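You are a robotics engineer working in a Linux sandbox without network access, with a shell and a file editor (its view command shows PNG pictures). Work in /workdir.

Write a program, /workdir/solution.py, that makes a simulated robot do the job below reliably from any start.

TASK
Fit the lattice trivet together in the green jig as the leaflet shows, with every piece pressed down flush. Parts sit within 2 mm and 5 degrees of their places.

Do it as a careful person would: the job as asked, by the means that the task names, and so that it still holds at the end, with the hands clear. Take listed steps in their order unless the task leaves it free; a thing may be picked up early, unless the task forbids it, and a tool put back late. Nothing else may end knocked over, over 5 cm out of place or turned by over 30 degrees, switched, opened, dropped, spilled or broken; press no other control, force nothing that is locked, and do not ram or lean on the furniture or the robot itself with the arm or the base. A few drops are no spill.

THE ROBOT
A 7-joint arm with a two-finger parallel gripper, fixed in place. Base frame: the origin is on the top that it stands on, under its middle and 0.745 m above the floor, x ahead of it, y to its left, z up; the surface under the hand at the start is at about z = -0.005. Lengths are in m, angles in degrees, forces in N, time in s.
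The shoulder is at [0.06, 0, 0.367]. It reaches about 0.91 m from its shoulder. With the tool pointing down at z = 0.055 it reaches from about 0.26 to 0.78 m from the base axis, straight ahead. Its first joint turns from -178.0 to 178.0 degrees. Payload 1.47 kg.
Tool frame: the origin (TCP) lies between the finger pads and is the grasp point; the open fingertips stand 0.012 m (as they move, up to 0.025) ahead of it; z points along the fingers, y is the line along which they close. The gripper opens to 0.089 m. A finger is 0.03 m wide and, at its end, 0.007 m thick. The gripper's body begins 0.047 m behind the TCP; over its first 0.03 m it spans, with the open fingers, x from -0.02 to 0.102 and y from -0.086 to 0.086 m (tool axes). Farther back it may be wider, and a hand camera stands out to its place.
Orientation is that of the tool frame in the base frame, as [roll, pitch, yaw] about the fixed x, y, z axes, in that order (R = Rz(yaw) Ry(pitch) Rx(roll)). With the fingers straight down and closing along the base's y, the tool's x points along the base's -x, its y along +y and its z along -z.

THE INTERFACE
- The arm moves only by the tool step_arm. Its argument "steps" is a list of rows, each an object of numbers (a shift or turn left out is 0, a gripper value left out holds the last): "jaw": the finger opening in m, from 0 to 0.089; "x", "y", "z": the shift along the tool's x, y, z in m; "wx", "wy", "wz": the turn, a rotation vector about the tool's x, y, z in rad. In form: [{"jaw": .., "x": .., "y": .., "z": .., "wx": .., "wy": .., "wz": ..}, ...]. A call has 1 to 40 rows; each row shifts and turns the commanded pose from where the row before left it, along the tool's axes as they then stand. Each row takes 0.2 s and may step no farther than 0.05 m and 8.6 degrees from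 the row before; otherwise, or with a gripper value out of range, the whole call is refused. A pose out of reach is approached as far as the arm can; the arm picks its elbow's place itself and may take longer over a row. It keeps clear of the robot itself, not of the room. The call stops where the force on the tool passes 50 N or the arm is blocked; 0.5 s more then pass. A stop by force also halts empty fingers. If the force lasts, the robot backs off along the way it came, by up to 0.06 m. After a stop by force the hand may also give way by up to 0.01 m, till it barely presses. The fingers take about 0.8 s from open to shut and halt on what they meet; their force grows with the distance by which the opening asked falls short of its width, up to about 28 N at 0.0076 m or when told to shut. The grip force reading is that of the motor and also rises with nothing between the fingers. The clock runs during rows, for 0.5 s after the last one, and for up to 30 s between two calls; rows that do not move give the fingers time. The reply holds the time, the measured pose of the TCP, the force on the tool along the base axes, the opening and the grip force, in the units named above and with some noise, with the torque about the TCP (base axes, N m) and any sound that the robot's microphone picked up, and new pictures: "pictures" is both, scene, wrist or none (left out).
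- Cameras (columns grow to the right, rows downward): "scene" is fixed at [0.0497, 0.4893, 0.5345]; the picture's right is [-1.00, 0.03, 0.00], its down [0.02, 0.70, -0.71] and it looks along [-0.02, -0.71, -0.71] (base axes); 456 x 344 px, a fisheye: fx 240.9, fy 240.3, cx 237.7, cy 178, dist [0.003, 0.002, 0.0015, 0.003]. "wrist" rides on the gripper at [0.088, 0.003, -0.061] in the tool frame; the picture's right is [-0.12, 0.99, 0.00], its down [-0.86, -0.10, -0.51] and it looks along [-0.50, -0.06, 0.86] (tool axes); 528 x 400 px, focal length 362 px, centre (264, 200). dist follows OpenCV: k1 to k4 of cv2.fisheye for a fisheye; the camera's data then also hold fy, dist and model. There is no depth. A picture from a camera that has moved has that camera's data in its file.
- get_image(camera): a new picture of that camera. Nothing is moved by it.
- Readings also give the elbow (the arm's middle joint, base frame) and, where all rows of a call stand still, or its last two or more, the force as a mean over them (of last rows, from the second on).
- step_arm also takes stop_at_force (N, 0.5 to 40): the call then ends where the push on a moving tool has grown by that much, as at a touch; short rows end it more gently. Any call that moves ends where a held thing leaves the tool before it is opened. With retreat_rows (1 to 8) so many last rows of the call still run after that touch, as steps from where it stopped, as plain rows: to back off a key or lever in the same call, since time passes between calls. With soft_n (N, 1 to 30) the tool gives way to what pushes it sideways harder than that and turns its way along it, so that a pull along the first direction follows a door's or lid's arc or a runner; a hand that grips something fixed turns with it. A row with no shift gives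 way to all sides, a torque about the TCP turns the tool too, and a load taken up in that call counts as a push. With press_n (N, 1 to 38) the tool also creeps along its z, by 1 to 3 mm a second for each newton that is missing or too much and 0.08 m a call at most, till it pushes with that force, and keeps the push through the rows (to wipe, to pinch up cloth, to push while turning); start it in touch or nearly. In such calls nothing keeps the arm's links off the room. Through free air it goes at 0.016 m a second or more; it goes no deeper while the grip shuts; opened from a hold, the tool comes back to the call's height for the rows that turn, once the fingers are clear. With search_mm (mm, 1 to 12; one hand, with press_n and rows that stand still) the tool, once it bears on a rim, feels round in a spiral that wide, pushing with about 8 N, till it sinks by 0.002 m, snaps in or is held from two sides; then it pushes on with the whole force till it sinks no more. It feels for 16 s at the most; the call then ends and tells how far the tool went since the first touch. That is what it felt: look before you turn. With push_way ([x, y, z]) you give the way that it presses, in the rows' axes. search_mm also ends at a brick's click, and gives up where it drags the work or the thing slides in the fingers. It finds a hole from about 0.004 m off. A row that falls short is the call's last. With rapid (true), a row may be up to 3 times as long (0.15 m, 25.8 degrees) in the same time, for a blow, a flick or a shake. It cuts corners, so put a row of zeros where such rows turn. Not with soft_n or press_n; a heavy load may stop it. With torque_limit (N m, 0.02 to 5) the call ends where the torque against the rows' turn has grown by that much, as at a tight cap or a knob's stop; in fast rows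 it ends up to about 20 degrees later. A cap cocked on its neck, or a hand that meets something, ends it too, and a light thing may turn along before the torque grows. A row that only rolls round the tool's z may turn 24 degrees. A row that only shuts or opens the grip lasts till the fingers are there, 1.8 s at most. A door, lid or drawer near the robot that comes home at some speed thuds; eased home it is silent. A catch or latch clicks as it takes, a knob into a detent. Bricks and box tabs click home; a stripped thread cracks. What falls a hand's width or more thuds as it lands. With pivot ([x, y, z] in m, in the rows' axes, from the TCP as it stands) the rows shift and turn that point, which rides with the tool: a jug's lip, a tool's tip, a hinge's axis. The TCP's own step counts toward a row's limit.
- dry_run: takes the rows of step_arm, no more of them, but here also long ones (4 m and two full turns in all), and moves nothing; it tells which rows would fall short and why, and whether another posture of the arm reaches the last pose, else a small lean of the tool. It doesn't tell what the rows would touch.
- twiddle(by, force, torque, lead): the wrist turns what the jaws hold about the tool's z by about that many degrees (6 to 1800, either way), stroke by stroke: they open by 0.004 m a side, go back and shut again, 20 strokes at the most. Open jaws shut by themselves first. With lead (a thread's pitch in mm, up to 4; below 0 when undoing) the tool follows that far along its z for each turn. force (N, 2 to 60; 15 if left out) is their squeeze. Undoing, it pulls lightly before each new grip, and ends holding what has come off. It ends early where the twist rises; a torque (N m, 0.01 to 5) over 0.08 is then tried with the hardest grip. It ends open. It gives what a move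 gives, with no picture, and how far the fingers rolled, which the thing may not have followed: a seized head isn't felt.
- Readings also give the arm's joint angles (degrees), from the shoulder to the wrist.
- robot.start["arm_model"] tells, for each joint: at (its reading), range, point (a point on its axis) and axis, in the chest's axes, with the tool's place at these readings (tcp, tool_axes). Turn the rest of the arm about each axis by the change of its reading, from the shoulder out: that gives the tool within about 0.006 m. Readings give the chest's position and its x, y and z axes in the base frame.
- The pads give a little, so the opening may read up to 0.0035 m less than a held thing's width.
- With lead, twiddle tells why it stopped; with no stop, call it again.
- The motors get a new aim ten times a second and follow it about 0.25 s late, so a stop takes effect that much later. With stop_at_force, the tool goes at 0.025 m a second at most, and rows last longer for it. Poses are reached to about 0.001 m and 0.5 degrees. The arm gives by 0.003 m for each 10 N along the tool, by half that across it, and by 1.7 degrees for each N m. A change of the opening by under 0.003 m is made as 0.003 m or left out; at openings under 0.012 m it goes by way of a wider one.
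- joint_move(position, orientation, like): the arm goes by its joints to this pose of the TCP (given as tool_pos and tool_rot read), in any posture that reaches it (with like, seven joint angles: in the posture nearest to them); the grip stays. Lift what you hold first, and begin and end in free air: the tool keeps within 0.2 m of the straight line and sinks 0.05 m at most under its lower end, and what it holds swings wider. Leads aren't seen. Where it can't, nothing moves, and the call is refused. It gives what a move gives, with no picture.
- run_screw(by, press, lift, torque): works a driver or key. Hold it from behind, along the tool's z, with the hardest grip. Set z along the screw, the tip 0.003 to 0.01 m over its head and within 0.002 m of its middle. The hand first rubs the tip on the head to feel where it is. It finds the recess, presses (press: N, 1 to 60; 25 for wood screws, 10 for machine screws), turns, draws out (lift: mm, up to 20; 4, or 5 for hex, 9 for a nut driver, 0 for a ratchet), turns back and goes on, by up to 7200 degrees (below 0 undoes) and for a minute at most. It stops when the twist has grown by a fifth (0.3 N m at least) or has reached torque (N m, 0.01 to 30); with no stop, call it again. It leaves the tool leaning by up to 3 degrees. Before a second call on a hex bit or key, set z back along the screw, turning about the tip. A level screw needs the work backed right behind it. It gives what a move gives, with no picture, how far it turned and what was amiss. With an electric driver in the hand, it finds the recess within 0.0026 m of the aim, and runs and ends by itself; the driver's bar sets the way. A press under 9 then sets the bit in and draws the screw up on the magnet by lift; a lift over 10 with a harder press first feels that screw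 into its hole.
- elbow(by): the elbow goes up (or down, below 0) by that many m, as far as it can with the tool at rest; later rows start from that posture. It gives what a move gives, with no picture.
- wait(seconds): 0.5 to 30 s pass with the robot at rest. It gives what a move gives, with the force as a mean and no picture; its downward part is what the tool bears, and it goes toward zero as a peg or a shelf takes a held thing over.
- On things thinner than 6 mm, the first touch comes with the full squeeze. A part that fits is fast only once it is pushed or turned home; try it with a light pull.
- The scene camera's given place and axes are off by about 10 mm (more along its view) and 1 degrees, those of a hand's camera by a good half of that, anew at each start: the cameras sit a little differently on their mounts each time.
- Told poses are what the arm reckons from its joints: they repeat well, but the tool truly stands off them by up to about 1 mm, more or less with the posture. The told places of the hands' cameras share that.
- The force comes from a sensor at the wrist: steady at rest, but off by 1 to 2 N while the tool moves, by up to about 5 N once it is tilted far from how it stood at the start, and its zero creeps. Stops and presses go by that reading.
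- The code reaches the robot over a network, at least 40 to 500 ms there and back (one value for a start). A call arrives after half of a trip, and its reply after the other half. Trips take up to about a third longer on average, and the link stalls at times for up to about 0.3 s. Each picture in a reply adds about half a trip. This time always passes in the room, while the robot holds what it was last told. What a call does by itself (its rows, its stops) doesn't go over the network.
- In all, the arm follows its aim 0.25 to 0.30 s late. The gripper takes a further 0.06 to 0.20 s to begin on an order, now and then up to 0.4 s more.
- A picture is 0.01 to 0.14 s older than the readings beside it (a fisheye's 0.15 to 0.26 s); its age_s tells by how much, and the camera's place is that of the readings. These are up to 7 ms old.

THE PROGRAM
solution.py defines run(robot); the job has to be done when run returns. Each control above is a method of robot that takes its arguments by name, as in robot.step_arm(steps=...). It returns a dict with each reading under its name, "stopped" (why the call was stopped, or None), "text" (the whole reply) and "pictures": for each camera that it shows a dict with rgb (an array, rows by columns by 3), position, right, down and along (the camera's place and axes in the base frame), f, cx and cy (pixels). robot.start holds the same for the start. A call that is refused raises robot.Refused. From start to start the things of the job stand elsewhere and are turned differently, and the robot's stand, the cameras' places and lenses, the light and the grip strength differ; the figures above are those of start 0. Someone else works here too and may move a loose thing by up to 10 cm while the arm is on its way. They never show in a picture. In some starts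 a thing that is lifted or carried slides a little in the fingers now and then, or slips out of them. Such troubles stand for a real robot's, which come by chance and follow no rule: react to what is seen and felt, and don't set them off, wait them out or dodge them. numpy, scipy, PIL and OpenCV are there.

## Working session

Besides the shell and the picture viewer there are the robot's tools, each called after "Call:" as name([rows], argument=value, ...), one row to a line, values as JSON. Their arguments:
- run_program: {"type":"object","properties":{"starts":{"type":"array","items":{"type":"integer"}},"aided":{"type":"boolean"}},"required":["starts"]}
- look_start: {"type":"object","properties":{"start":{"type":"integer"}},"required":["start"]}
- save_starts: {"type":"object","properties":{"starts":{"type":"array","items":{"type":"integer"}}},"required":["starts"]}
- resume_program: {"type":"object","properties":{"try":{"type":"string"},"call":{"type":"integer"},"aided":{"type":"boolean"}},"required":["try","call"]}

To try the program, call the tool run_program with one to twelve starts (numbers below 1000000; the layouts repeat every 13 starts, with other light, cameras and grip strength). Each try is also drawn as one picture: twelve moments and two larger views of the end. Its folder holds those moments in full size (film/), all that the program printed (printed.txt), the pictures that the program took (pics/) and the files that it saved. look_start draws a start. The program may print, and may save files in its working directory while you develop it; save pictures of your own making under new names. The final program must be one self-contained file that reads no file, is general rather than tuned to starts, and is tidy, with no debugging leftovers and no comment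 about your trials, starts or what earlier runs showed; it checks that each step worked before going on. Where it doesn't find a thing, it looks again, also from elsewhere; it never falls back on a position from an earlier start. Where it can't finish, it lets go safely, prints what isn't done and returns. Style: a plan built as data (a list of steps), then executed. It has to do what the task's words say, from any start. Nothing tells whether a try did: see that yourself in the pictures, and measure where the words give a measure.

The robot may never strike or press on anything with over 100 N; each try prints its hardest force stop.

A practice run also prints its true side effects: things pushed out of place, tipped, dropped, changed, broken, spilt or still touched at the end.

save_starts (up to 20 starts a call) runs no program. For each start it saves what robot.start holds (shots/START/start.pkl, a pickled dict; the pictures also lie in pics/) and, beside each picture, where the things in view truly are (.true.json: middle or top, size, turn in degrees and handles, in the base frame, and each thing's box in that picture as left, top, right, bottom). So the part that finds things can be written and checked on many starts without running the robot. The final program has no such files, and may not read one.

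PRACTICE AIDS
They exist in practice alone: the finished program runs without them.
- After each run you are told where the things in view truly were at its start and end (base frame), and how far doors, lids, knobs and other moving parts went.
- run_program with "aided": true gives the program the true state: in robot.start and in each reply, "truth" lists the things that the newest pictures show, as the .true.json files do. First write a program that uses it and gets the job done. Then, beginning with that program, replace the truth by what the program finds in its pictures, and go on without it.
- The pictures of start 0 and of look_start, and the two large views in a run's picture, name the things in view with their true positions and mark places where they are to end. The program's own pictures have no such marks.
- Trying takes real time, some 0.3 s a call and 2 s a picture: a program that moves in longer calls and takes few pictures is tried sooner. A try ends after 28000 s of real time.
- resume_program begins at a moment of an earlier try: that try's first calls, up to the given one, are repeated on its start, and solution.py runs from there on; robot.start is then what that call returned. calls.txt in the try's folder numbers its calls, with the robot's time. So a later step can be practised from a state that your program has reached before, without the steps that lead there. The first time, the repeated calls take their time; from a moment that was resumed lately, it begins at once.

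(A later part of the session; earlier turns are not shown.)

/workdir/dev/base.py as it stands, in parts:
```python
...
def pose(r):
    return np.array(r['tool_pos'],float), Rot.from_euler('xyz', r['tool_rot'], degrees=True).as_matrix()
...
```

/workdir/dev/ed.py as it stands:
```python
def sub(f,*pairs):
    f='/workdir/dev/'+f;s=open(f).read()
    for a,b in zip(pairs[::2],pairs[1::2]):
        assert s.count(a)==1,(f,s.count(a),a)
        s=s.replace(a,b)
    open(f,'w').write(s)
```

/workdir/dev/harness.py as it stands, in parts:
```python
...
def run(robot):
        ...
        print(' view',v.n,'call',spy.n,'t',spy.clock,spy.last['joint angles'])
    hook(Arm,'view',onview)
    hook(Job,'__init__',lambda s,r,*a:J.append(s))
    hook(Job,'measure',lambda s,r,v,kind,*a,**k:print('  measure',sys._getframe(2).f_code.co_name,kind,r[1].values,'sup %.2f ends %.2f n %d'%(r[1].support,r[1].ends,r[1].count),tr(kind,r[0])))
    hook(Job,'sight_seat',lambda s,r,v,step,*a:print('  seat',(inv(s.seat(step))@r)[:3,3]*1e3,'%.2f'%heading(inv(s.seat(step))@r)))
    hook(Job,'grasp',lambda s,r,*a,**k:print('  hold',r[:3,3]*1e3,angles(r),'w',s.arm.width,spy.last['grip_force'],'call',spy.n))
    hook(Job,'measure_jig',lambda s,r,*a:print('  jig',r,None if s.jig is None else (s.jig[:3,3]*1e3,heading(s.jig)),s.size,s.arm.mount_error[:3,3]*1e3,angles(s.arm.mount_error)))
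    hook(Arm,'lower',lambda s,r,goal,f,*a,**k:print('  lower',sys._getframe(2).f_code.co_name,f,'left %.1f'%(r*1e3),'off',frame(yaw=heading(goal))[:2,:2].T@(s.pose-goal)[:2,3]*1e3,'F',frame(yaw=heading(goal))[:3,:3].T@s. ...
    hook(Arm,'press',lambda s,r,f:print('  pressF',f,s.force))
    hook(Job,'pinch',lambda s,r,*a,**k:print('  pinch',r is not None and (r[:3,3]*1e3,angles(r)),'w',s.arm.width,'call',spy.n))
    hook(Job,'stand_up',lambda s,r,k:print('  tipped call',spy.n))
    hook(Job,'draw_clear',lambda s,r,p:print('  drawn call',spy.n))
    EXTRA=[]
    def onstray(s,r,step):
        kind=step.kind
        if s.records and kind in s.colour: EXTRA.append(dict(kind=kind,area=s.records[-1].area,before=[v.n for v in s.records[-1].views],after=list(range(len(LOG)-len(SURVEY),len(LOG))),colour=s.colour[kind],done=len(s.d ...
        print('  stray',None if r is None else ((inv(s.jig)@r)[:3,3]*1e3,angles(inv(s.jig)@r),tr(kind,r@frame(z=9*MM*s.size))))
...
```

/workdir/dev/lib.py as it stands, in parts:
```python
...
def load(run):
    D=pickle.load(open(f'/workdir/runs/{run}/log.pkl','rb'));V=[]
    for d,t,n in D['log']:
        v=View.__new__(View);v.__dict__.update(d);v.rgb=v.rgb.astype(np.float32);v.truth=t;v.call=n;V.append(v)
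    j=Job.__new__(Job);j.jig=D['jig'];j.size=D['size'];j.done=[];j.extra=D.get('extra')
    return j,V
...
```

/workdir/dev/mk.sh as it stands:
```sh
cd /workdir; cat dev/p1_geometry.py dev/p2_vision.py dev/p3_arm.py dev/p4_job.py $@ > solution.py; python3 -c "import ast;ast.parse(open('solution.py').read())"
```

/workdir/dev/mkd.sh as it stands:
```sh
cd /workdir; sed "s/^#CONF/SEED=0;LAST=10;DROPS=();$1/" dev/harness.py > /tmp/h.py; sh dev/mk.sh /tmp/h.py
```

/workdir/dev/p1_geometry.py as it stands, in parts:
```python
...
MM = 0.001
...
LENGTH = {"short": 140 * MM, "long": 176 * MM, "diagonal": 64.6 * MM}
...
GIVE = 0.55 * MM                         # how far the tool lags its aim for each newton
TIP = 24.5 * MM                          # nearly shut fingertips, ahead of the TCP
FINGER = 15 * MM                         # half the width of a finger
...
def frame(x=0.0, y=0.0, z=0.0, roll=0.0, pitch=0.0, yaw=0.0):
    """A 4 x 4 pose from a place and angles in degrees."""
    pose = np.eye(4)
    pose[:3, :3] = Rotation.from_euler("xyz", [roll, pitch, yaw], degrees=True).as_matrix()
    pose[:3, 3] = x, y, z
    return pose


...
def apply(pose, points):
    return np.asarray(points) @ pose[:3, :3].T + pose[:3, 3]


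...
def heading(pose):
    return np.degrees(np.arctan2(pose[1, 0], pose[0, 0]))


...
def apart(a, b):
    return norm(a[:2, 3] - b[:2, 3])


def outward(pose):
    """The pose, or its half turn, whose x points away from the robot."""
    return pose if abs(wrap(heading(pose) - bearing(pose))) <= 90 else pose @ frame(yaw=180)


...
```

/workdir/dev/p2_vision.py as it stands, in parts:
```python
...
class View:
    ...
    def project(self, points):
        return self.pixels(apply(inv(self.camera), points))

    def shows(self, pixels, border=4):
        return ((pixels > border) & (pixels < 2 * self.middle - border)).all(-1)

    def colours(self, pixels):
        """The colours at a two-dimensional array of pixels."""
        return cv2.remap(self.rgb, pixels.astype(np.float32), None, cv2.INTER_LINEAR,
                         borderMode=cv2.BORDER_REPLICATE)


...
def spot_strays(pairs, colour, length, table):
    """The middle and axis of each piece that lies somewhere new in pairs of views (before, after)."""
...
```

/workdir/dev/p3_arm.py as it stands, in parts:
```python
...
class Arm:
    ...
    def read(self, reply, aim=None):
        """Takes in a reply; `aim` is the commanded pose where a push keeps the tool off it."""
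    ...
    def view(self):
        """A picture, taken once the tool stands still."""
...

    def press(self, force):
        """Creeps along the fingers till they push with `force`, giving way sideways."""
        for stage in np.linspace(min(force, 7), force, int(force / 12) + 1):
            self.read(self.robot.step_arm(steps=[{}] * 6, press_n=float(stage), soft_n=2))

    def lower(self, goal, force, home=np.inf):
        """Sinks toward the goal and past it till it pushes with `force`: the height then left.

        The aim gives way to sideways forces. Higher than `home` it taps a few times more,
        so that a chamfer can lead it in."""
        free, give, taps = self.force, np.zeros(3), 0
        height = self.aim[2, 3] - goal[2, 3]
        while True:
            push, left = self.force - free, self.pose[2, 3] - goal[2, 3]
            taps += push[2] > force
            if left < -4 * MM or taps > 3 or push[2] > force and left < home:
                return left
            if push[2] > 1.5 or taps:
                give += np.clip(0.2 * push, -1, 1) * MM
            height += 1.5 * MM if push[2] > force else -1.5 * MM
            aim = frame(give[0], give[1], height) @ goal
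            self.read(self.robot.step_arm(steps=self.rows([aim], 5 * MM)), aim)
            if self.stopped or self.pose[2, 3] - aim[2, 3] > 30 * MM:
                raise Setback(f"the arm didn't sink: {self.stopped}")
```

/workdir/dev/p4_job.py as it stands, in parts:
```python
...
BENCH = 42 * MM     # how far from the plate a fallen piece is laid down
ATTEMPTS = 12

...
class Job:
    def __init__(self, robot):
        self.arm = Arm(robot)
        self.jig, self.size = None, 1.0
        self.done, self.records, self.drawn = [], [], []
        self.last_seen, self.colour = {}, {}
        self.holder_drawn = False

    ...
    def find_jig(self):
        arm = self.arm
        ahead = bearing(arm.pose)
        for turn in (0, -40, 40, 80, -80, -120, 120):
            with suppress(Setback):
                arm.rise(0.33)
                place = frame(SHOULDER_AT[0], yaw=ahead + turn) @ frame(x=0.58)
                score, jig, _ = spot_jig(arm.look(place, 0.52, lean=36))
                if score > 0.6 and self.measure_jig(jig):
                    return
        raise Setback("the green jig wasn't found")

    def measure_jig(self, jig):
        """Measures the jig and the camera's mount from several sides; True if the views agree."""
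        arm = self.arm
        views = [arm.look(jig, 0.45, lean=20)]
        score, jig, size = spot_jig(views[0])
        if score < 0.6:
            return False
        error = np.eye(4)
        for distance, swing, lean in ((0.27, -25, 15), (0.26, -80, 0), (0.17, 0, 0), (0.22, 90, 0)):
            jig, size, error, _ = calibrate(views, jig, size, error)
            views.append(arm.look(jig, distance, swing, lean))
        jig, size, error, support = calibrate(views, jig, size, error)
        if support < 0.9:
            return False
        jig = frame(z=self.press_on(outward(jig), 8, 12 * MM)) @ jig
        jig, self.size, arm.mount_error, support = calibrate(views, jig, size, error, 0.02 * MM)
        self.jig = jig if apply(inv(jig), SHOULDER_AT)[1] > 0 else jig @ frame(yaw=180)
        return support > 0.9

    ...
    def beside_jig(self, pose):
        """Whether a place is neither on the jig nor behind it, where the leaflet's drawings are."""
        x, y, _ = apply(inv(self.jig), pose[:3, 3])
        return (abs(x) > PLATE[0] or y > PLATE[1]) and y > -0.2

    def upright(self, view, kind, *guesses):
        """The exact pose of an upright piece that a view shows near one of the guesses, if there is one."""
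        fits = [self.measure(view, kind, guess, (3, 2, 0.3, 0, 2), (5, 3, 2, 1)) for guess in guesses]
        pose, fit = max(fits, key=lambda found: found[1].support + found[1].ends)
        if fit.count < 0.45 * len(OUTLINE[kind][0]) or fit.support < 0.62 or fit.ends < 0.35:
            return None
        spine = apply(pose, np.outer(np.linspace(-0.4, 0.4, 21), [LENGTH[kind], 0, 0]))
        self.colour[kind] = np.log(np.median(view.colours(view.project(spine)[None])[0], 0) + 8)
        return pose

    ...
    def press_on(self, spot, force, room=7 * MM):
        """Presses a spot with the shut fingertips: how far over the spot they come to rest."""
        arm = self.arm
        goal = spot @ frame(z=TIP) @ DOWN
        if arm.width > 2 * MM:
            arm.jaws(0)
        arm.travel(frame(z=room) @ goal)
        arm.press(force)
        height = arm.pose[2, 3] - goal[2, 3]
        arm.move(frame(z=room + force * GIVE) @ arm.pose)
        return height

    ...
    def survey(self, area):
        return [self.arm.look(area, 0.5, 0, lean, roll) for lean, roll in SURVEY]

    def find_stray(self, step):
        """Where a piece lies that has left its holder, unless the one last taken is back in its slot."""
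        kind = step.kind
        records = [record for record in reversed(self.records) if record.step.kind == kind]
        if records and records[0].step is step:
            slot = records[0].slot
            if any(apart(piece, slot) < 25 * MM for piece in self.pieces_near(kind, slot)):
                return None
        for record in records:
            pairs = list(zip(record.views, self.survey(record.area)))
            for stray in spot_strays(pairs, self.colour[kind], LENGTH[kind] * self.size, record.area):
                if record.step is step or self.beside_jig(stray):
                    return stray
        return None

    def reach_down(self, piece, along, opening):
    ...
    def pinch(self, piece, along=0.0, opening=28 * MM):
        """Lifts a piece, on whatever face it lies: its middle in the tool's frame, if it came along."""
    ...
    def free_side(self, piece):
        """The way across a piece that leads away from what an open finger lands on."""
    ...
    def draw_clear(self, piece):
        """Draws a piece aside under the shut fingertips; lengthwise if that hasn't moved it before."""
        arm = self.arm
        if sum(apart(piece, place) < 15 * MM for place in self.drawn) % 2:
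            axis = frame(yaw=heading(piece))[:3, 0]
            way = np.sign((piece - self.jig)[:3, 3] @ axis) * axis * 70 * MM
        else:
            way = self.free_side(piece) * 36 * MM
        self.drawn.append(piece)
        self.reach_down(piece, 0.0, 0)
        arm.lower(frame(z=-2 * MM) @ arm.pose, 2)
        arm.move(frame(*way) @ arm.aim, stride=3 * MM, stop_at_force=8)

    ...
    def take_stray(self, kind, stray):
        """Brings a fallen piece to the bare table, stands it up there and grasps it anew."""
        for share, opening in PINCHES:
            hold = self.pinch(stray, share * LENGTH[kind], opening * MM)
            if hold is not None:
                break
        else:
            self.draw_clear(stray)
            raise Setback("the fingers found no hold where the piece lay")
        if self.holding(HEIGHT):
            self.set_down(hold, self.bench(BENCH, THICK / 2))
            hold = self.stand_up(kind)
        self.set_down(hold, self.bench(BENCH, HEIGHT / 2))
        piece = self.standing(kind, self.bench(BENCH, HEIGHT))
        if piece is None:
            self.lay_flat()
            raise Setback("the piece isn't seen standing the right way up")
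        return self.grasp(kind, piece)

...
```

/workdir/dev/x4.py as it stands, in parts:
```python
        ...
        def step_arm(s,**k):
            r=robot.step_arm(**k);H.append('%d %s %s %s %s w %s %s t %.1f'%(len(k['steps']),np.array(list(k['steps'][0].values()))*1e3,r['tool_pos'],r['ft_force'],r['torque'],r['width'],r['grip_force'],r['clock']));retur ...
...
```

Call:
run_program(starts=[214,218,219,220,221,222,223], aided=true)

```text
start 214: the program ran to its end; ended at 2262 s after 1256 calls; force stops 0; side effects: none; picture: runs/076_start214/film.png
truly, at the start (base frame, m): short trivet strip middle [0.594, -0.237, 0.012], turned -161.0 degrees; long trivet strip middle [0.656, -0.481, 0.012], turned -9.0 degrees; short trivet strip middle [0.609, -0.282, 0.012], turned -161.0 degrees; long trivet strip middle [0.648, -0.528, 0.012], turned -9.0 degrees; short trivet strip middle [0.625, -0.327, 0.012], turned -161.0 degrees; long trivet strip middle [0.64, -0.575, 0.012], turned -9.0 degrees; pale diagonal middle [0.188, -0.278, 0.012], turned 171.0 degrees; pale diagonal middle [0.182, -0.325, 0.012], turned -8.0 degrees; pale diagonal middle [0.176, -0.372, 0.012], turned -8.0 degrees; pale diagonal middle [0.169, -0.419, 0.012], turned -8.0 degrees; diagonal holder middle [0.179, -0.349, 0.0], turned 172.0 degrees; short strip holder middle [0.609, -0.282, 0.0], turned -161.0 degrees
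truly, at the end (base frame, m): short trivet strip middle [0.313, -0.376, 0.014], turned -96.0 degrees; long trivet strip middle [0.368, -0.382, 0.014], turned -6.0 degrees; short trivet strip middle [0.368, -0.382, 0.014], turned 84.0 degrees; long trivet strip middle [0.362, -0.436, 0.014], turned -6.0 degrees; short trivet strip middle [0.422, -0.388, 0.014], turned 84.0 degrees; long trivet strip middle [0.374, -0.328, 0.014], turned -6.0 degrees; pale diagonal middle [0.392, -0.412, 0.014], turned 39.0 degrees; pale diagonal middle [0.398, -0.358, 0.014], turned -52.0 degrees; pale diagonal middle [0.337, -0.406, 0.014], turned -51.0 degrees; pale diagonal middle [0.344, -0.352, 0.014], turned -141.0 degrees; leaflet middle [0.234, -0.571, 0.118], turned 172.0 degrees; diagonal holder middle [0.177, -0.342, 0.0], turned 173.0 degrees; short strip holder middle [0.609, -0.282, 0.0], turned -161.0 degrees; long strip holder middle [0.653, -0.499, 0.0], turned 163.0 degrees
diagonal 1: the fingers found no hold where the piece lay
diagonal 1: the fingers found no hold where the piece lay
The trivet is fitted together and pressed flush.

start 218: the program ran to its end; ended at 1248 s after 989 calls; force stops 0; side effects: none; picture: runs/076_start218/film.png
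truly, at the start (base frame, m): short trivet strip middle [0.612, -0.088, 0.016], turned -150.0 degrees; long trivet strip middle [0.764, -0.341, 0.016], turned -6.0 degrees; short trivet strip middle [0.635, -0.129, 0.016], turned -150.0 degrees; long trivet strip middle [0.759, -0.387, 0.016], turned -6.0 degrees; short trivet strip middle [0.658, -0.169, 0.016], turned -150.0 degrees; long trivet strip middle [0.755, -0.433, 0.016], turned -6.0 degrees; pale diagonal middle [0.317, -0.115, 0.016], turned -4.0 degrees; pale diagonal middle [0.314, -0.161, 0.016], turned -3.0 degrees; pale diagonal middle [0.31, -0.207, 0.016], turned -4.0 degrees; pale diagonal middle [0.307, -0.253, 0.016], turned -4.0 degrees; diagonal holder middle [0.312, -0.184, 0.005], turned 176.0 degrees; short strip holder middle [0.635, -0.129, 0.005], turned -150.0 degrees
truly, at the end (base frame, m): short trivet strip middle [0.441, -0.349, 0.018], turned 92.0 degrees; long trivet strip middle [0.494, -0.347, 0.018], turned 2.0 degrees; short trivet strip middle [0.494, -0.347, 0.018], turned 92.0 degrees; long trivet strip middle [0.495, -0.4, 0.018], turned 2.0 degrees; short trivet strip middle [0.547, -0.345, 0.018], turned 92.0 degrees; long trivet strip middle [0.492, -0.293, 0.018], turned 2.0 degrees; pale diagonal middle [0.521, -0.373, 0.018], turned 47.0 degrees; pale diagonal middle [0.52, -0.319, 0.018], turned -43.0 degrees; pale diagonal middle [0.468, -0.375, 0.018], turned -43.0 degrees; pale diagonal middle [0.466, -0.321, 0.018], turned 47.0 degrees; leaflet middle [0.386, -0.545, 0.12], turned 176.0 degrees; diagonal holder middle [0.312, -0.184, 0.005], turned 176.0 degrees; short strip holder middle [0.635, -0.129, 0.005], turned -150.0 degrees; long strip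 holder middle [0.76, -0.356, 0.005], turned 169.0 degrees
The trivet is fitted together and pressed flush.

start 219: the program ran to its end; ended at 1741 s after 1255 calls; force stops 0; side effects: none; picture: runs/076_start219/film.png
truly, at the start (base frame, m): short trivet strip middle [0.69, -0.039, 0.015], turned 161.0 degrees; long trivet strip middle [0.732, -0.312, 0.015], turned 20.0 degrees; short trivet strip middle [0.675, -0.083, 0.015], turned 161.0 degrees; long trivet strip middle [0.748, -0.355, 0.015], turned 20.0 degrees; short trivet strip middle [0.652, -0.123, 0.015], turned 162.0 degrees; long trivet strip middle [0.764, -0.398, 0.015], turned 20.0 degrees; pale diagonal middle [0.263, -0.281, 0.015], turned 7.0 degrees; pale diagonal middle [0.269, -0.326, 0.015], turned 7.0 degrees; pale diagonal middle [0.275, -0.372, 0.015], turned 7.0 degrees; pale diagonal middle [0.28, -0.418, 0.015], turned 7.0 degrees; short strip holder middle [0.675, -0.083, 0.004], turned 161.0 degrees
truly, at the end (base frame, m): short trivet strip middle [0.552, -0.315, 0.017], turned 97.0 degrees; long trivet strip middle [0.499, -0.321, 0.017], turned 7.0 degrees; short trivet strip middle [0.499, -0.321, 0.017], turned 97.0 degrees; long trivet strip middle [0.505, -0.374, 0.017], turned 7.0 degrees; short trivet strip middle [0.446, -0.327, 0.017], turned 97.0 degrees; long trivet strip middle [0.493, -0.268, 0.017], turned 7.0 degrees; pale diagonal middle [0.529, -0.345, 0.017], turned 52.0 degrees; pale diagonal middle [0.523, -0.292, 0.017], turned -39.0 degrees; pale diagonal middle [0.476, -0.351, 0.017], turned -38.0 degrees; pale diagonal middle [0.47, -0.298, 0.017], turned 52.0 degrees; leaflet middle [0.469, -0.549, 0.123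], turned -173.0 degrees; diagonal holder middle [0.272, -0.349, 0.004], turned -173.0 degrees; long strip holder middle [0.741, -0.325, 0.004], turned -171.0 degrees; short strip holder middle [0.675, -0.083, 0.004], turned 161.0 degrees; worn sleeve middle [0.059, -0.304, 0.032], turned -169.0 degrees
short strip 1: the piece isn't seen standing the right way up
The trivet is fitted together and pressed flush.

start 220: the program ran to its end; ended at 1683 s after 1185 calls; force stops 0; side effects: none; picture: runs/076_start220/film.png
truly, at the start (base frame, m): short trivet strip middle [0.745, 0.003, 0.013], turned 162.0 degrees; long trivet strip middle [0.743, -0.214, 0.013], turned 17.0 degrees; short trivet strip middle [0.731, -0.039, 0.013], turned 162.0 degrees; long trivet strip middle [0.756, -0.257, 0.013], turned 17.0 degrees; short trivet strip middle [0.717, -0.082, 0.013], turned 162.0 degrees; long trivet strip middle [0.769, -0.3, 0.013], turned 17.0 degrees; pale diagonal middle [0.285, -0.094, 0.013], turned -9.0 degrees; pale diagonal middle [0.277, -0.138, 0.013], turned -9.0 degrees; pale diagonal middle [0.27, -0.182, 0.013], turned -9.0 degrees; pale diagonal middle [0.263, -0.226, 0.013], turned -9.0 degrees; diagonal holder middle [0.274, -0.16, 0.002], turned 171.0 degrees; short strip holder middle [0.731, -0.039, 0.002], turned 162.0 degrees
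truly, at the end (base frame, m): short trivet strip middle [0.556, -0.239, 0.015], turned -85.0 degrees; long trivet strip middle [0.504, -0.244, 0.015], turned 5.0 degrees; short trivet strip middle [0.504, -0.244, 0.015], turned 95.0 degrees; long trivet strip middle [0.509, -0.295, 0.015], turned 5.0 degrees; short trivet strip middle [0.453, -0.249, 0.015], turned -85.0 degrees; long trivet strip middle [0.5, -0.193, 0.015], turned 5.0 degrees; pale diagonal middle [0.532, -0.267, 0.015], turned 50.0 degrees; pale diagonal middle [0.528, -0.216, 0.015], turned -40.0 degrees; pale diagonal middle [0.481, -0.273, 0.015], turned -39.0 degrees; pale diagonal middle [0.476, -0.221, 0.015], turned 50.0 degrees; leaflet middle [0.45, -0.454, 0.124], turned -173.0 degrees; diagonal holder middle [0.274, -0.161, 0.002], turned 170.0 degrees; long strip holder middle [0.756, -0.257, 0.002], turned -163.0 degrees; short strip holder middle [0.731, -0.039, 0.002], turned 162.0 degrees
short strip 1: the arm stopped: stopped in row 8: the held thing left the tool; the commanded pose is now the measured one
short strip 3: the arm stopped: stopped in row 6: the held thing left the tool; the commanded pose is now the measured one
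diagonal 3: it isn't seen in its place
The trivet is fitted together and pressed flush.

start 221: the program ran to its end; ended at 1631 s after 1120 calls; force stops 0; side effects: none; picture: runs/076_start221/film.png
truly, at the start (base frame, m): short trivet strip middle [0.699, -0.149, 0.014], turned -158.0 degrees; long trivet strip middle [0.712, -0.344, 0.014], turned 11.0 degrees; short trivet strip middle [0.716, -0.191, 0.014], turned -158.0 degrees; long trivet strip middle [0.72, -0.389, 0.014], turned 11.0 degrees; short trivet strip middle [0.71, -0.243, 0.014], turned -157.0 degrees; long trivet strip middle [0.729, -0.434, 0.014], turned 11.0 degrees; pale diagonal middle [0.311, -0.247, 0.014], turned -9.0 degrees; pale diagonal middle [0.303, -0.292, 0.014], turned -9.0 degrees; pale diagonal middle [0.296, -0.337, 0.014], turned -11.0 degrees; pale diagonal middle [0.289, -0.382, 0.014], turned 172.0 degrees; short strip holder middle [0.716, -0.191, 0.003], turned -158.0 degrees
truly, at the end (base frame, m): short trivet strip middle [0.435, -0.351, 0.017], turned -86.0 degrees; long trivet strip middle [0.488, -0.348, 0.017], turned 4.0 degrees; short trivet strip middle [0.488, -0.348, 0.017], turned 94.0 degrees; long trivet strip middle [0.492, -0.401, 0.017], turned 4.0 degrees; short trivet strip middle [0.541, -0.344, 0.017], turned 94.0 degrees; long trivet strip middle [0.495, -0.238, 0.004], turned -173.0 degrees; pale diagonal middle [0.311, -0.247, 0.014], turned -9.0 degrees; pale diagonal middle [0.303, -0.292, 0.014], turned -9.0 degrees; pale diagonal middle [0.296, -0.337, 0.014], turned -11.0 degrees; pale diagonal middle [0.289, -0.382, 0.014], turned 172.0 degrees; long strip holder middle [0.721, -0.368,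 0.003], turned 177.0 degrees; short strip holder middle [0.716, -0.192, 0.003], turned -158.0 degrees; leaflet middle [0.437, -0.553, 0.118], turned -175.0 degrees; diagonal holder middle [0.3, -0.315, 0.003], turned 171.0 degrees
long strip 3: the arm stopped: stopped in row 6: the held thing left the tool; the commanded pose is now the measured one
long strip 3: the piece is out of reach
long strip 3: the piece is out of reach
long strip 3: the piece is out of reach
long strip 3: the piece is out of reach
long strip 3: the piece is out of reach
long strip 3: the piece is out of reach
long strip 3: the piece is out of reach
long strip 3: the piece is out of reach
long strip 3: the piece is out of reach
long strip 3: the piece is out of reach
Stopped: long strip 3 couldn't be fitted. Not done: long strip 3, diagonal 1, diagonal 2, diagonal 3, diagonal 4.

start 222: the program ran to its end; ended at 2310 s after 1518 calls; force stops 1, the hardest at 71 N; side effects: none; picture: runs/076_start222/film.png
truly, at the start (base frame, m): short trivet strip middle [0.649, -0.16, 0.012], turned 166.0 degrees; long trivet strip middle [0.742, -0.436, 0.012], turned -33.0 degrees; short trivet strip middle [0.638, -0.204, 0.012], turned 166.0 degrees; long trivet strip middle [0.717, -0.474, 0.012], turned -33.0 degrees; short trivet strip middle [0.627, -0.249, 0.012], turned 166.0 degrees; long trivet strip middle [0.692, -0.513, 0.012], turned -33.0 degrees; pale diagonal middle [0.263, -0.15, 0.012], turned -10.0 degrees; pale diagonal middle [0.255, -0.195, 0.012], turned -10.0 degrees; pale diagonal middle [0.247, -0.24, 0.012], turned -10.0 degrees; pale diagonal middle [0.24, -0.286, 0.012], turned -10.0 degrees; short strip holder middle [0.638, -0.204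, 0.0], turned 166.0 degrees; diagonal holder middle [0.251, -0.218, 0.0], turned 170.0 degrees
truly, at the end (base frame, m): short trivet strip middle [0.388, -0.398, 0.014], turned -93.0 degrees; long trivet strip middle [0.441, -0.401, 0.014], turned -3.0 degrees; short trivet strip middle [0.441, -0.401, 0.014], turned 87.0 degrees; long trivet strip middle [0.438, -0.454, 0.014], turned -3.0 degrees; short trivet strip middle [0.495, -0.404, 0.014], turned 87.0 degrees; long trivet strip middle [0.445, -0.348, 0.014], turned -3.0 degrees; pale diagonal middle [0.467, -0.429, 0.014], turned 42.0 degrees; pale diagonal middle [0.47, -0.376, 0.014], turned -49.0 degrees; pale diagonal middle [0.413, -0.426, 0.014], turned -48.0 degrees; pale diagonal middle [0.417, -0.373, 0.014], turned 42.0 degrees; leaflet middle [0.354, -0.611, 0.116], turned 179.0 degrees; diagonal holder middle [0.251, -0.218, 0.0], turned 170.0 degrees; short strip holder middle [0.638, -0.204, 0.0], turned 166.0 degrees; long strip holder middle [0.732, -0.418, 0.0], turned 163.0 degrees
short strip 3: the fingers found no hold where the piece lay
short strip 3: the piece isn't seen standing the right way up
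diagonal 1: its top is -1.8 mm off flush
The trivet is fitted together and pressed flush.

start 223: the program ran to its end; ended at 2376 s after 1684 calls; force stops 0; side effects: none; picture: runs/076_start223/film.png
truly, at the start (base frame, m): short trivet strip middle [0.691, -0.203, 0.014], turned 180.0 degrees; long trivet strip middle [0.622, -0.462, 0.014], turned 21.0 degrees; short trivet strip middle [0.691, -0.249, 0.014], turned 180.0 degrees; long trivet strip middle [0.638, -0.504, 0.014], turned 21.0 degrees; short trivet strip middle [0.69, -0.294, 0.014], turned 180.0 degrees; long trivet strip middle [0.654, -0.547, 0.014], turned 21.0 degrees; pale diagonal middle [0.163, -0.265, 0.014], turned 21.0 degrees; pale diagonal middle [0.179, -0.308, 0.014], turned 21.0 degrees; pale diagonal middle [0.195, -0.351, 0.014], turned 21.0 degrees; pale diagonal middle [0.211, -0.394, 0.014], turned 21.0 degrees
truly, at the end (base frame, m): short trivet strip middle [0.375, -0.413, 0.016], turned -96.0 degrees; long trivet strip middle [0.427, -0.419, 0.016], turned -6.0 degrees; short trivet strip middle [0.427, -0.419, 0.016], turned 84.0 degrees; long trivet strip middle [0.422, -0.472, 0.016], turned -6.0 degrees; short trivet strip middle [0.48, -0.425, 0.016], turned 84.0 degrees; long trivet strip middle [0.433, -0.366, 0.016], turned -6.0 degrees; pale diagonal middle [0.451, -0.449, 0.016], turned 39.0 degrees; pale diagonal middle [0.457, -0.396, 0.016], turned -51.0 degrees; pale diagonal middle [0.398, -0.443, 0.016], turned -51.0 degrees; pale diagonal middle [0.404, -0.389, 0.016], turned 39.0 degrees; leaflet middle [0.233, -0.612, 0.126], turned 172.0 degrees; diagonal holder middle [0.187, -0.328, 0.002], turned -159.0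 degrees; long strip holder middle [0.632, -0.474, 0.002], turned -174.0 degrees; short strip holder middle [0.691, -0.248, 0.002], turned 180.0 degrees
short strip 3: the arm stopped: stopped in row 4: the held thing left the tool; the commanded pose is now the measured one
long strip 1: the piece couldn't be stood on edge
long strip 3: the arm stopped: stopped in row 6: the held thing left the tool; the commanded pose is now the measured one
long strip 3: the arm stopped: stopped in row 6: the held thing left the tool; the commanded pose is now the measured one
long strip 3: the arm stopped: stopped in row 7: the held thing left the tool; the commanded pose is now the measured one
The trivet is fitted together and pressed flush.
```

```bash
cd /workdir && grep -B9 -A5 "limit at" runs/076_start222/out.txt | cut -c1-170; echo; grep -m1 -B22 -A8 "out of reach" runs/076_start221/out.txt | grep -v "^ view" | cut -c1-170; echo; for s in 220 223; do grep -B4 "^[sld].*left the tool" runs/076_start$s/out.txt | grep -v '!!' | cut -c1-130; done
```

```text
 view 111 call 1164 t 1804.5 [-104.7, -33.2, 7.0, 149.2, 49.3, 68.4, -70.9]
 view 112 call 1169 t 1810.6 [-44.4, 16.4, -0.3, 86.6, 0.2, 77.1, -3.2]
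 view 113 call 1173 t 1817.5 [-38.0, 2.8, 3.6, 162.2, -11.8, 26.4, -13.6]
  measure hover diagonal [-0.13  0.48 -0.14  0.   -0.13] sup 0.89 ends 0.88 n 76 TRUE [-0.   0.2  0.6] yaw -0 tilt 0
  hold [-1.56  0.   19.27] [180.  12.   0.] w 0.0059 26.9 call 1176
   INJECT 0.9170856213976666 call 1177
diagonal 1: the arm stopped: injected drop
 view 114 call 1187 t 1843.0 [-74.5, 26.7, 23.1, 124.8, -34.8, 12.5, 24.0]
  measure seated diagonal [-0.82  1.38 -0.31  0.01 -0.38] sup 0.75 ends 0.31 n 76 TRUE [-0.6 -2.6  9.8] yaw 2 tilt 28
   !! 1191 stopped in row 4: the force on the tool passed its limit at 71 N (the readings are from after the stop); the c
  pressF 20 [0.  0.2 1. ]
  press 20 -1.8 call 1192
diagonal 1: its top is -1.8 mm off flush
 view 115 call 1201 t 1864.4 [-74.1, 26.6, 22.9, 124.6, -34.1, 12.8, 23.5]
  measure seated diagonal [-0.18  0.47  0.03  0.01 -0.6 ] sup 0.18 ends 0.50 n 76 TRUE [-6.3  0.1  5.5] yaw 2 tilt 90

  tipped call 773
   !! 774 stopped in row 6: the held thing left the tool; the commanded pose is now the measured one
long strip 3: the arm stopped: stopped in row 6: the held thing left the tool; the commanded pose is now the measured one
  measure seated long [-0.    0.09  0.28 -0.05  0.04] sup 0.52 ends 0.00 n 124 TRUE [ -0.6 -53.9   0.3] yaw 0 tilt 0
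  measure upright long [-2.1  -3.43 -0.06  0.    5.01] sup 0.98 ends 0.75 n 61 TRUE [ -9.5   8.5 -10.3] yaw -0 tilt 0
  stray (array([226.97, -80.16,   2.24]), array([-0.  ,  5.8 , -4.41]), 'TRUE [-227.9    8.5  -15.7] yaw 5 tilt 0')
  lower reach_down 2 left 2.3 off [ 0.25 -0.41] F [-1.31  0.79  4.7 ] T [0.12 0.13 0.01] call 803
   !! 806 stopped in row 1: the held thing left the tool; the commanded pose is now the measured one
  pinch False w 0.0 call 806
  lower reach_down 2 left 1.6 off [ 0.15 -0.32] F [-1.2  -0.41  3.3 ] T [0.08 0.09 0.01] call 811
  pinch False w 0.0 call 814
  lower reach_down 2 left -2.1 off [ 0.3  -0.65] F [-1.01  0.59  2.4 ] T [-0.04  0.08 -0.02] call 821
  pinch False w 0.0 call 824
  lower reach_down 2 left 6.6 off [ 0.61 -0.8 ] F [0.19 0.6  3.8 ] T [ 0.05  0.02 -0.03] call 830
  pinch False w 0.0279 call 832
  lower reach_down 2 left -4.9 off [0.11 0.74] F [0.1 0.  0. ] T [0.01 0.04 0.  ] call 840
  pinch False w 0.0 call 843
long strip 3: the piece is out of reach
  measure seated long [-0.    0.55  0.29 -0.07  0.04] sup 0.52 ends 0.00 n 124 TRUE [ -0.6 -54.3   0.3] yaw 0 tilt 0
  measure upright long [-1.97 -3.31 -0.06  0.    5.  ] sup 0.98 ends 0.75 n 61 TRUE [ -9.6   8.3 -10.3] yaw -0 tilt 0
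  stray (array([232.86, -46.69,   3.6 ]), array([  0.  ,   1.68, -91.51]), 'TRUE [  13.4 -232.6    6.5] yaw -88 tilt 0')

  stray (array([230.13, 158.27,   8.74]), array([  0.  ,   0.36, -34.34]), 'TRUE [ 4.8  0.3 -1.7] yaw 0 tilt 90')
  lower reach_down 2 left -0.3 off [0.07 0.09] F [-0.57 -0.2   2.4 ] T [0.03 0.01 0.03] call 95
  pinch (array([ 0.01, -0.04, 24.26]), array([180.  ,  -0.26,  -0.48])) w 0.018 call 98
short strip 1: the arm stopped: stopped in row 8: the held thing left the tool; the commanded pose is now the measured one
--
 view 39 call 339 t 501.0 [0.5, 61.5, -0.5, 62.4, 0.4, 56.3, 18.3]
  measure hover short [-0.84 -0.28 -0.23  0.   -0.07] sup 0.86 ends 0.66 n 112 TRUE [0.7 0.2 0.5] yaw 0 tilt 0
  hold [-0.27  0.   15.64] [180.    0.4   0. ] w 0.006 22.2 call 342
short strip 3: the arm stopped: stopped in row 6: the held thing left the tool; the commanded pose is now the measured one
 view 43 call 427 t 619.1 [-38.4, 28.0, 2.2, 127.2, -2.2, 24.8, -28.5]
  measure hover short [-0.3   0.11 -0.16  0.   -0.07] sup 0.87 ends 0.78 n 112 TRUE [ 0.1 -1.7  0.6] yaw -0 tilt 0
  hold [-0.09  0.   14.79] [180.    0.4   0. ] w 0.0059 27.8 call 430
short strip 3: the arm stopped: stopped in row 4: the held thing left the tool; the commanded pose is now the measured one
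--
 view 98 call 993 t 1415.3 [-36.6, 30.8, 2.1, 121.9, -2.1, 27.3, -27.1]
  measure hover long [-0.32  0.4  -0.14  0.   -0.12] sup 0.83 ends 1.00 n 108 TRUE [ 0.3 -2.   0.1] yaw 0 tilt 0
  hold [-26.55   0.    14.73] [180.    0.1   0. ] w 0.0059 27.1 call 996
long strip 3: the arm stopped: stopped in row 6: the held thing left the tool; the commanded pose is now the measured one
--
 view 105 call 1059 t 1505.3 [-37.7, 30.4, 2.8, 122.7, -3.4, 27.1, -26.3]
  measure hover long [-0.4   0.34 -0.    0.   -0.07] sup 0.77 ends 1.00 n 109 TRUE [ 0.1 -1.9  0.2] yaw 0 tilt 0
  hold [-26.54   0.    14.39] [180.   -0.2   0. ] w 0.0059 27.4 call 1062
long strip 3: the arm stopped: stopped in row 6: the held thing left the tool; the commanded pose is now the measured one
--
 view 112 call 1119 t 1591.3 [-37.5, 30.3, 2.7, 123.1, -3.6, 26.6, -26.4]
  measure hover long [ 0.02  0.29 -0.08  0.   -0.1 ] sup 0.73 ends 1.00 n 109 TRUE [-0.2 -1.7  0.3] yaw -0 tilt 0
  hold [-26.34   0.    15.13] [180.  -0.   0.] w 0.0059 27.2 call 1122
long strip 3: the arm stopped: stopped in row 7: the held thing left the tool; the commanded pose is now the measured one
```

```bash
cd /workdir && python3 - <<'E'
exec(open('/workdir/dev/ed.py').read())
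def cut(f,a,b,new=''):
    s=open('/workdir/dev/'+f).read();i=s.index(a);j=s.index(b,i);open('/workdir/dev/'+f,'w').write(s[:i]+new+s[j:])
cut('p3_arm.py','    def press(','    def lower(','''    def press(self, goal, force):
        """Creeps toward the goal, giving way sideways, till it pushes with `force`: the height then left.

        High over the goal it pushes less hard, as a jammed thing may give way all at once."""
        for stage in np.linspace(7, force, int(force / 12) + 1):
            gentle = max(7, SNAP / max(self.pose[2, 3] - goal[2, 3], MM))
            self.read(self.robot.step_arm(steps=[{}] * 6, press_n=float(min(stage, gentle)), soft_n=2))
        return self.pose[2, 3] - goal[2, 3]

''')
sub('p1_geometry.py','TIP = 24.5','SNAP = 70 * MM                           # most force, in N, times the way that the tool could jump\nTIP = 24.5')
sub('p4_job.py',
'''        arm.press(force)
        height = arm.pose[2, 3] - goal[2, 3]
''','''        height = arm.press(goal, force)
''',
'self.press_on(outward(jig), 8, 12 * MM)','self.press_on(outward(jig), 7, 12 * MM)',
'''        spine = apply(pose, np.outer(np.linspace(-0.4, 0.4, 21), [LENGTH[kind], 0, 0]))
        self.colour[kind] = np.log(np.median(view.colours(view.project(spine)[None])[0], 0) + 8)
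''','''        spine = view.project(apply(pose, np.outer(np.linspace(-0.4, 0.4, 21), [LENGTH[kind], 0, 0])))
        self.colours[kind].extend(view.colours(spine[None])[0, view.shows(spine)])
''',
'''        self.done, self.records, self.drawn = [], [], []
        self.last_seen, self.colour = {}, {}
''','''        self.done, self.records, self.missed = [], [], []
        self.last_seen, self.colours = {}, {kind: [] for kind in LENGTH}
''',
'''        for record in records:
            pairs = list(zip(record.views, self.survey(record.area)))
            for stray in spot_strays(pairs, self.colour[kind], LENGTH[kind] * self.size, record.area):
                if record.step is step or self.beside_jig(stray):
                    return stray
        return None
''','''        colour = np.log(np.median(self.colours[kind], 0) + 8)
        for record in records:
            pairs = list(zip(record.views, self.survey(record.area)))
            strays = [stray for stray in spot_strays(pairs, colour, LENGTH[kind] * self.size, record.area)
                      if record.step is step or self.beside_jig(stray)]
            if strays:
                return min(strays, key=lambda stray: self.misses(stray) // 2)
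        return None

    def misses(self, piece):
        """How often the fingers have found no hold at a place."""
        return sum(apart(piece, place) < 15 * MM for place in self.missed)
''',
'''        if sum(apart(piece, place) < 15 * MM for place in self.drawn) % 2:
            axis = frame(yaw=heading(piece))[:3, 0]
            way = np.sign((piece - self.jig)[:3, 3] @ axis) * axis * 70 * MM
        else:
            way = self.free_side(piece) * 36 * MM
        self.drawn.append(piece)
''','''        if self.misses(piece) % 2:
            way = self.free_side(piece) * 36 * MM
        else:
            axis = frame(yaw=heading(piece))[:3, 0]
            way = np.sign((piece - self.jig)[:3, 3] @ axis) * axis * 70 * MM
''',
'''            hold = self.pinch(stray, share * LENGTH[kind], opening * MM)
            if hold is not None:
                break
        else:
''','''            with suppress(Setback):
                hold = self.pinch(stray, share * LENGTH[kind], opening * MM)
                if hold is not None:
                    break
        else:
            self.missed.append(stray)
''')
sub('harness.py',"lambda s,r,f:print('  pressF',f,s.force)","lambda s,r,g,f:print('  pressF',f,s.force)",
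"kind in s.colour:","s.colours[kind]:","colour=s.colour[kind]","colour=np.log(np.median(s.colours[kind],0)+8)")
E
python3 - <<'E'
import pickle,numpy as np
np.set_printoptions(precision=2)
D=pickle.load(open('/workdir/runs/076_start221/log.pkl','rb'))
for e in D['extra'][:7]: print(e['kind'],np.exp(e['colour'])-8)
E
cd /workdir; sed -n '/def press_on/,/def seated/p' dev/p4_job.py; sh dev/mkd.sh "LAST=10;DROPS=(0,2,3,5,6);SEED=4"; awk 'length>120' dev/p*.py
```

```text
short [83.59 53.61 37.97]
short [49.94 31.99 20.41]
long [57.47 37.   23.59]
long [59.54 38.92 24.06]
long [102.    70.1   50.28]
long [117.89  79.36  58.81]
long [100.88  68.    50.11]
    def press_on(self, spot, force, room=7 * MM):
        """Presses a spot with the shut fingertips: how far over the spot they come to rest."""
        arm = self.arm
        goal = spot @ frame(z=TIP) @ DOWN
        if arm.width > 2 * MM:
            arm.jaws(0)
        arm.travel(frame(z=room) @ goal)
        height = arm.press(goal, force)
        arm.move(frame(z=room + force * GIVE) @ arm.pose)
        return height

    def press_home(self, step):
        """Presses a piece down, with the fingertips across it, and makes sure by touch that it is flush."""
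        for along in step.presses:
            spot = outward(self.seat(step) @ frame(x=along * self.size, yaw=90))
            for force in (20, 36, 36):
                height = self.press_on(spot, force)
                if height < MM:
                    break
            if abs(height) > 1.5 * MM:
                raise Setback(f"its top is {height / MM:+.1f} mm off flush")

    def seated(self, view, step):
```

```bash
cd /workdir && python3 - <<'E'
exec(open('/workdir/dev/ed.py').read())
sub('p4_job.py',
'''        colour = np.log(np.median(self.colours[kind], 0) + 8)
        for record in records:
''','''        for record in records:
            colour = np.log(np.median(self.colours[kind], 0) + 8)
''','ATTEMPTS = 12','ATTEMPTS = 16')
E
sh dev/mkd.sh "LAST=10;DROPS=(0,2,3,5,6);SEED=4"
```

```text
(no output)
```

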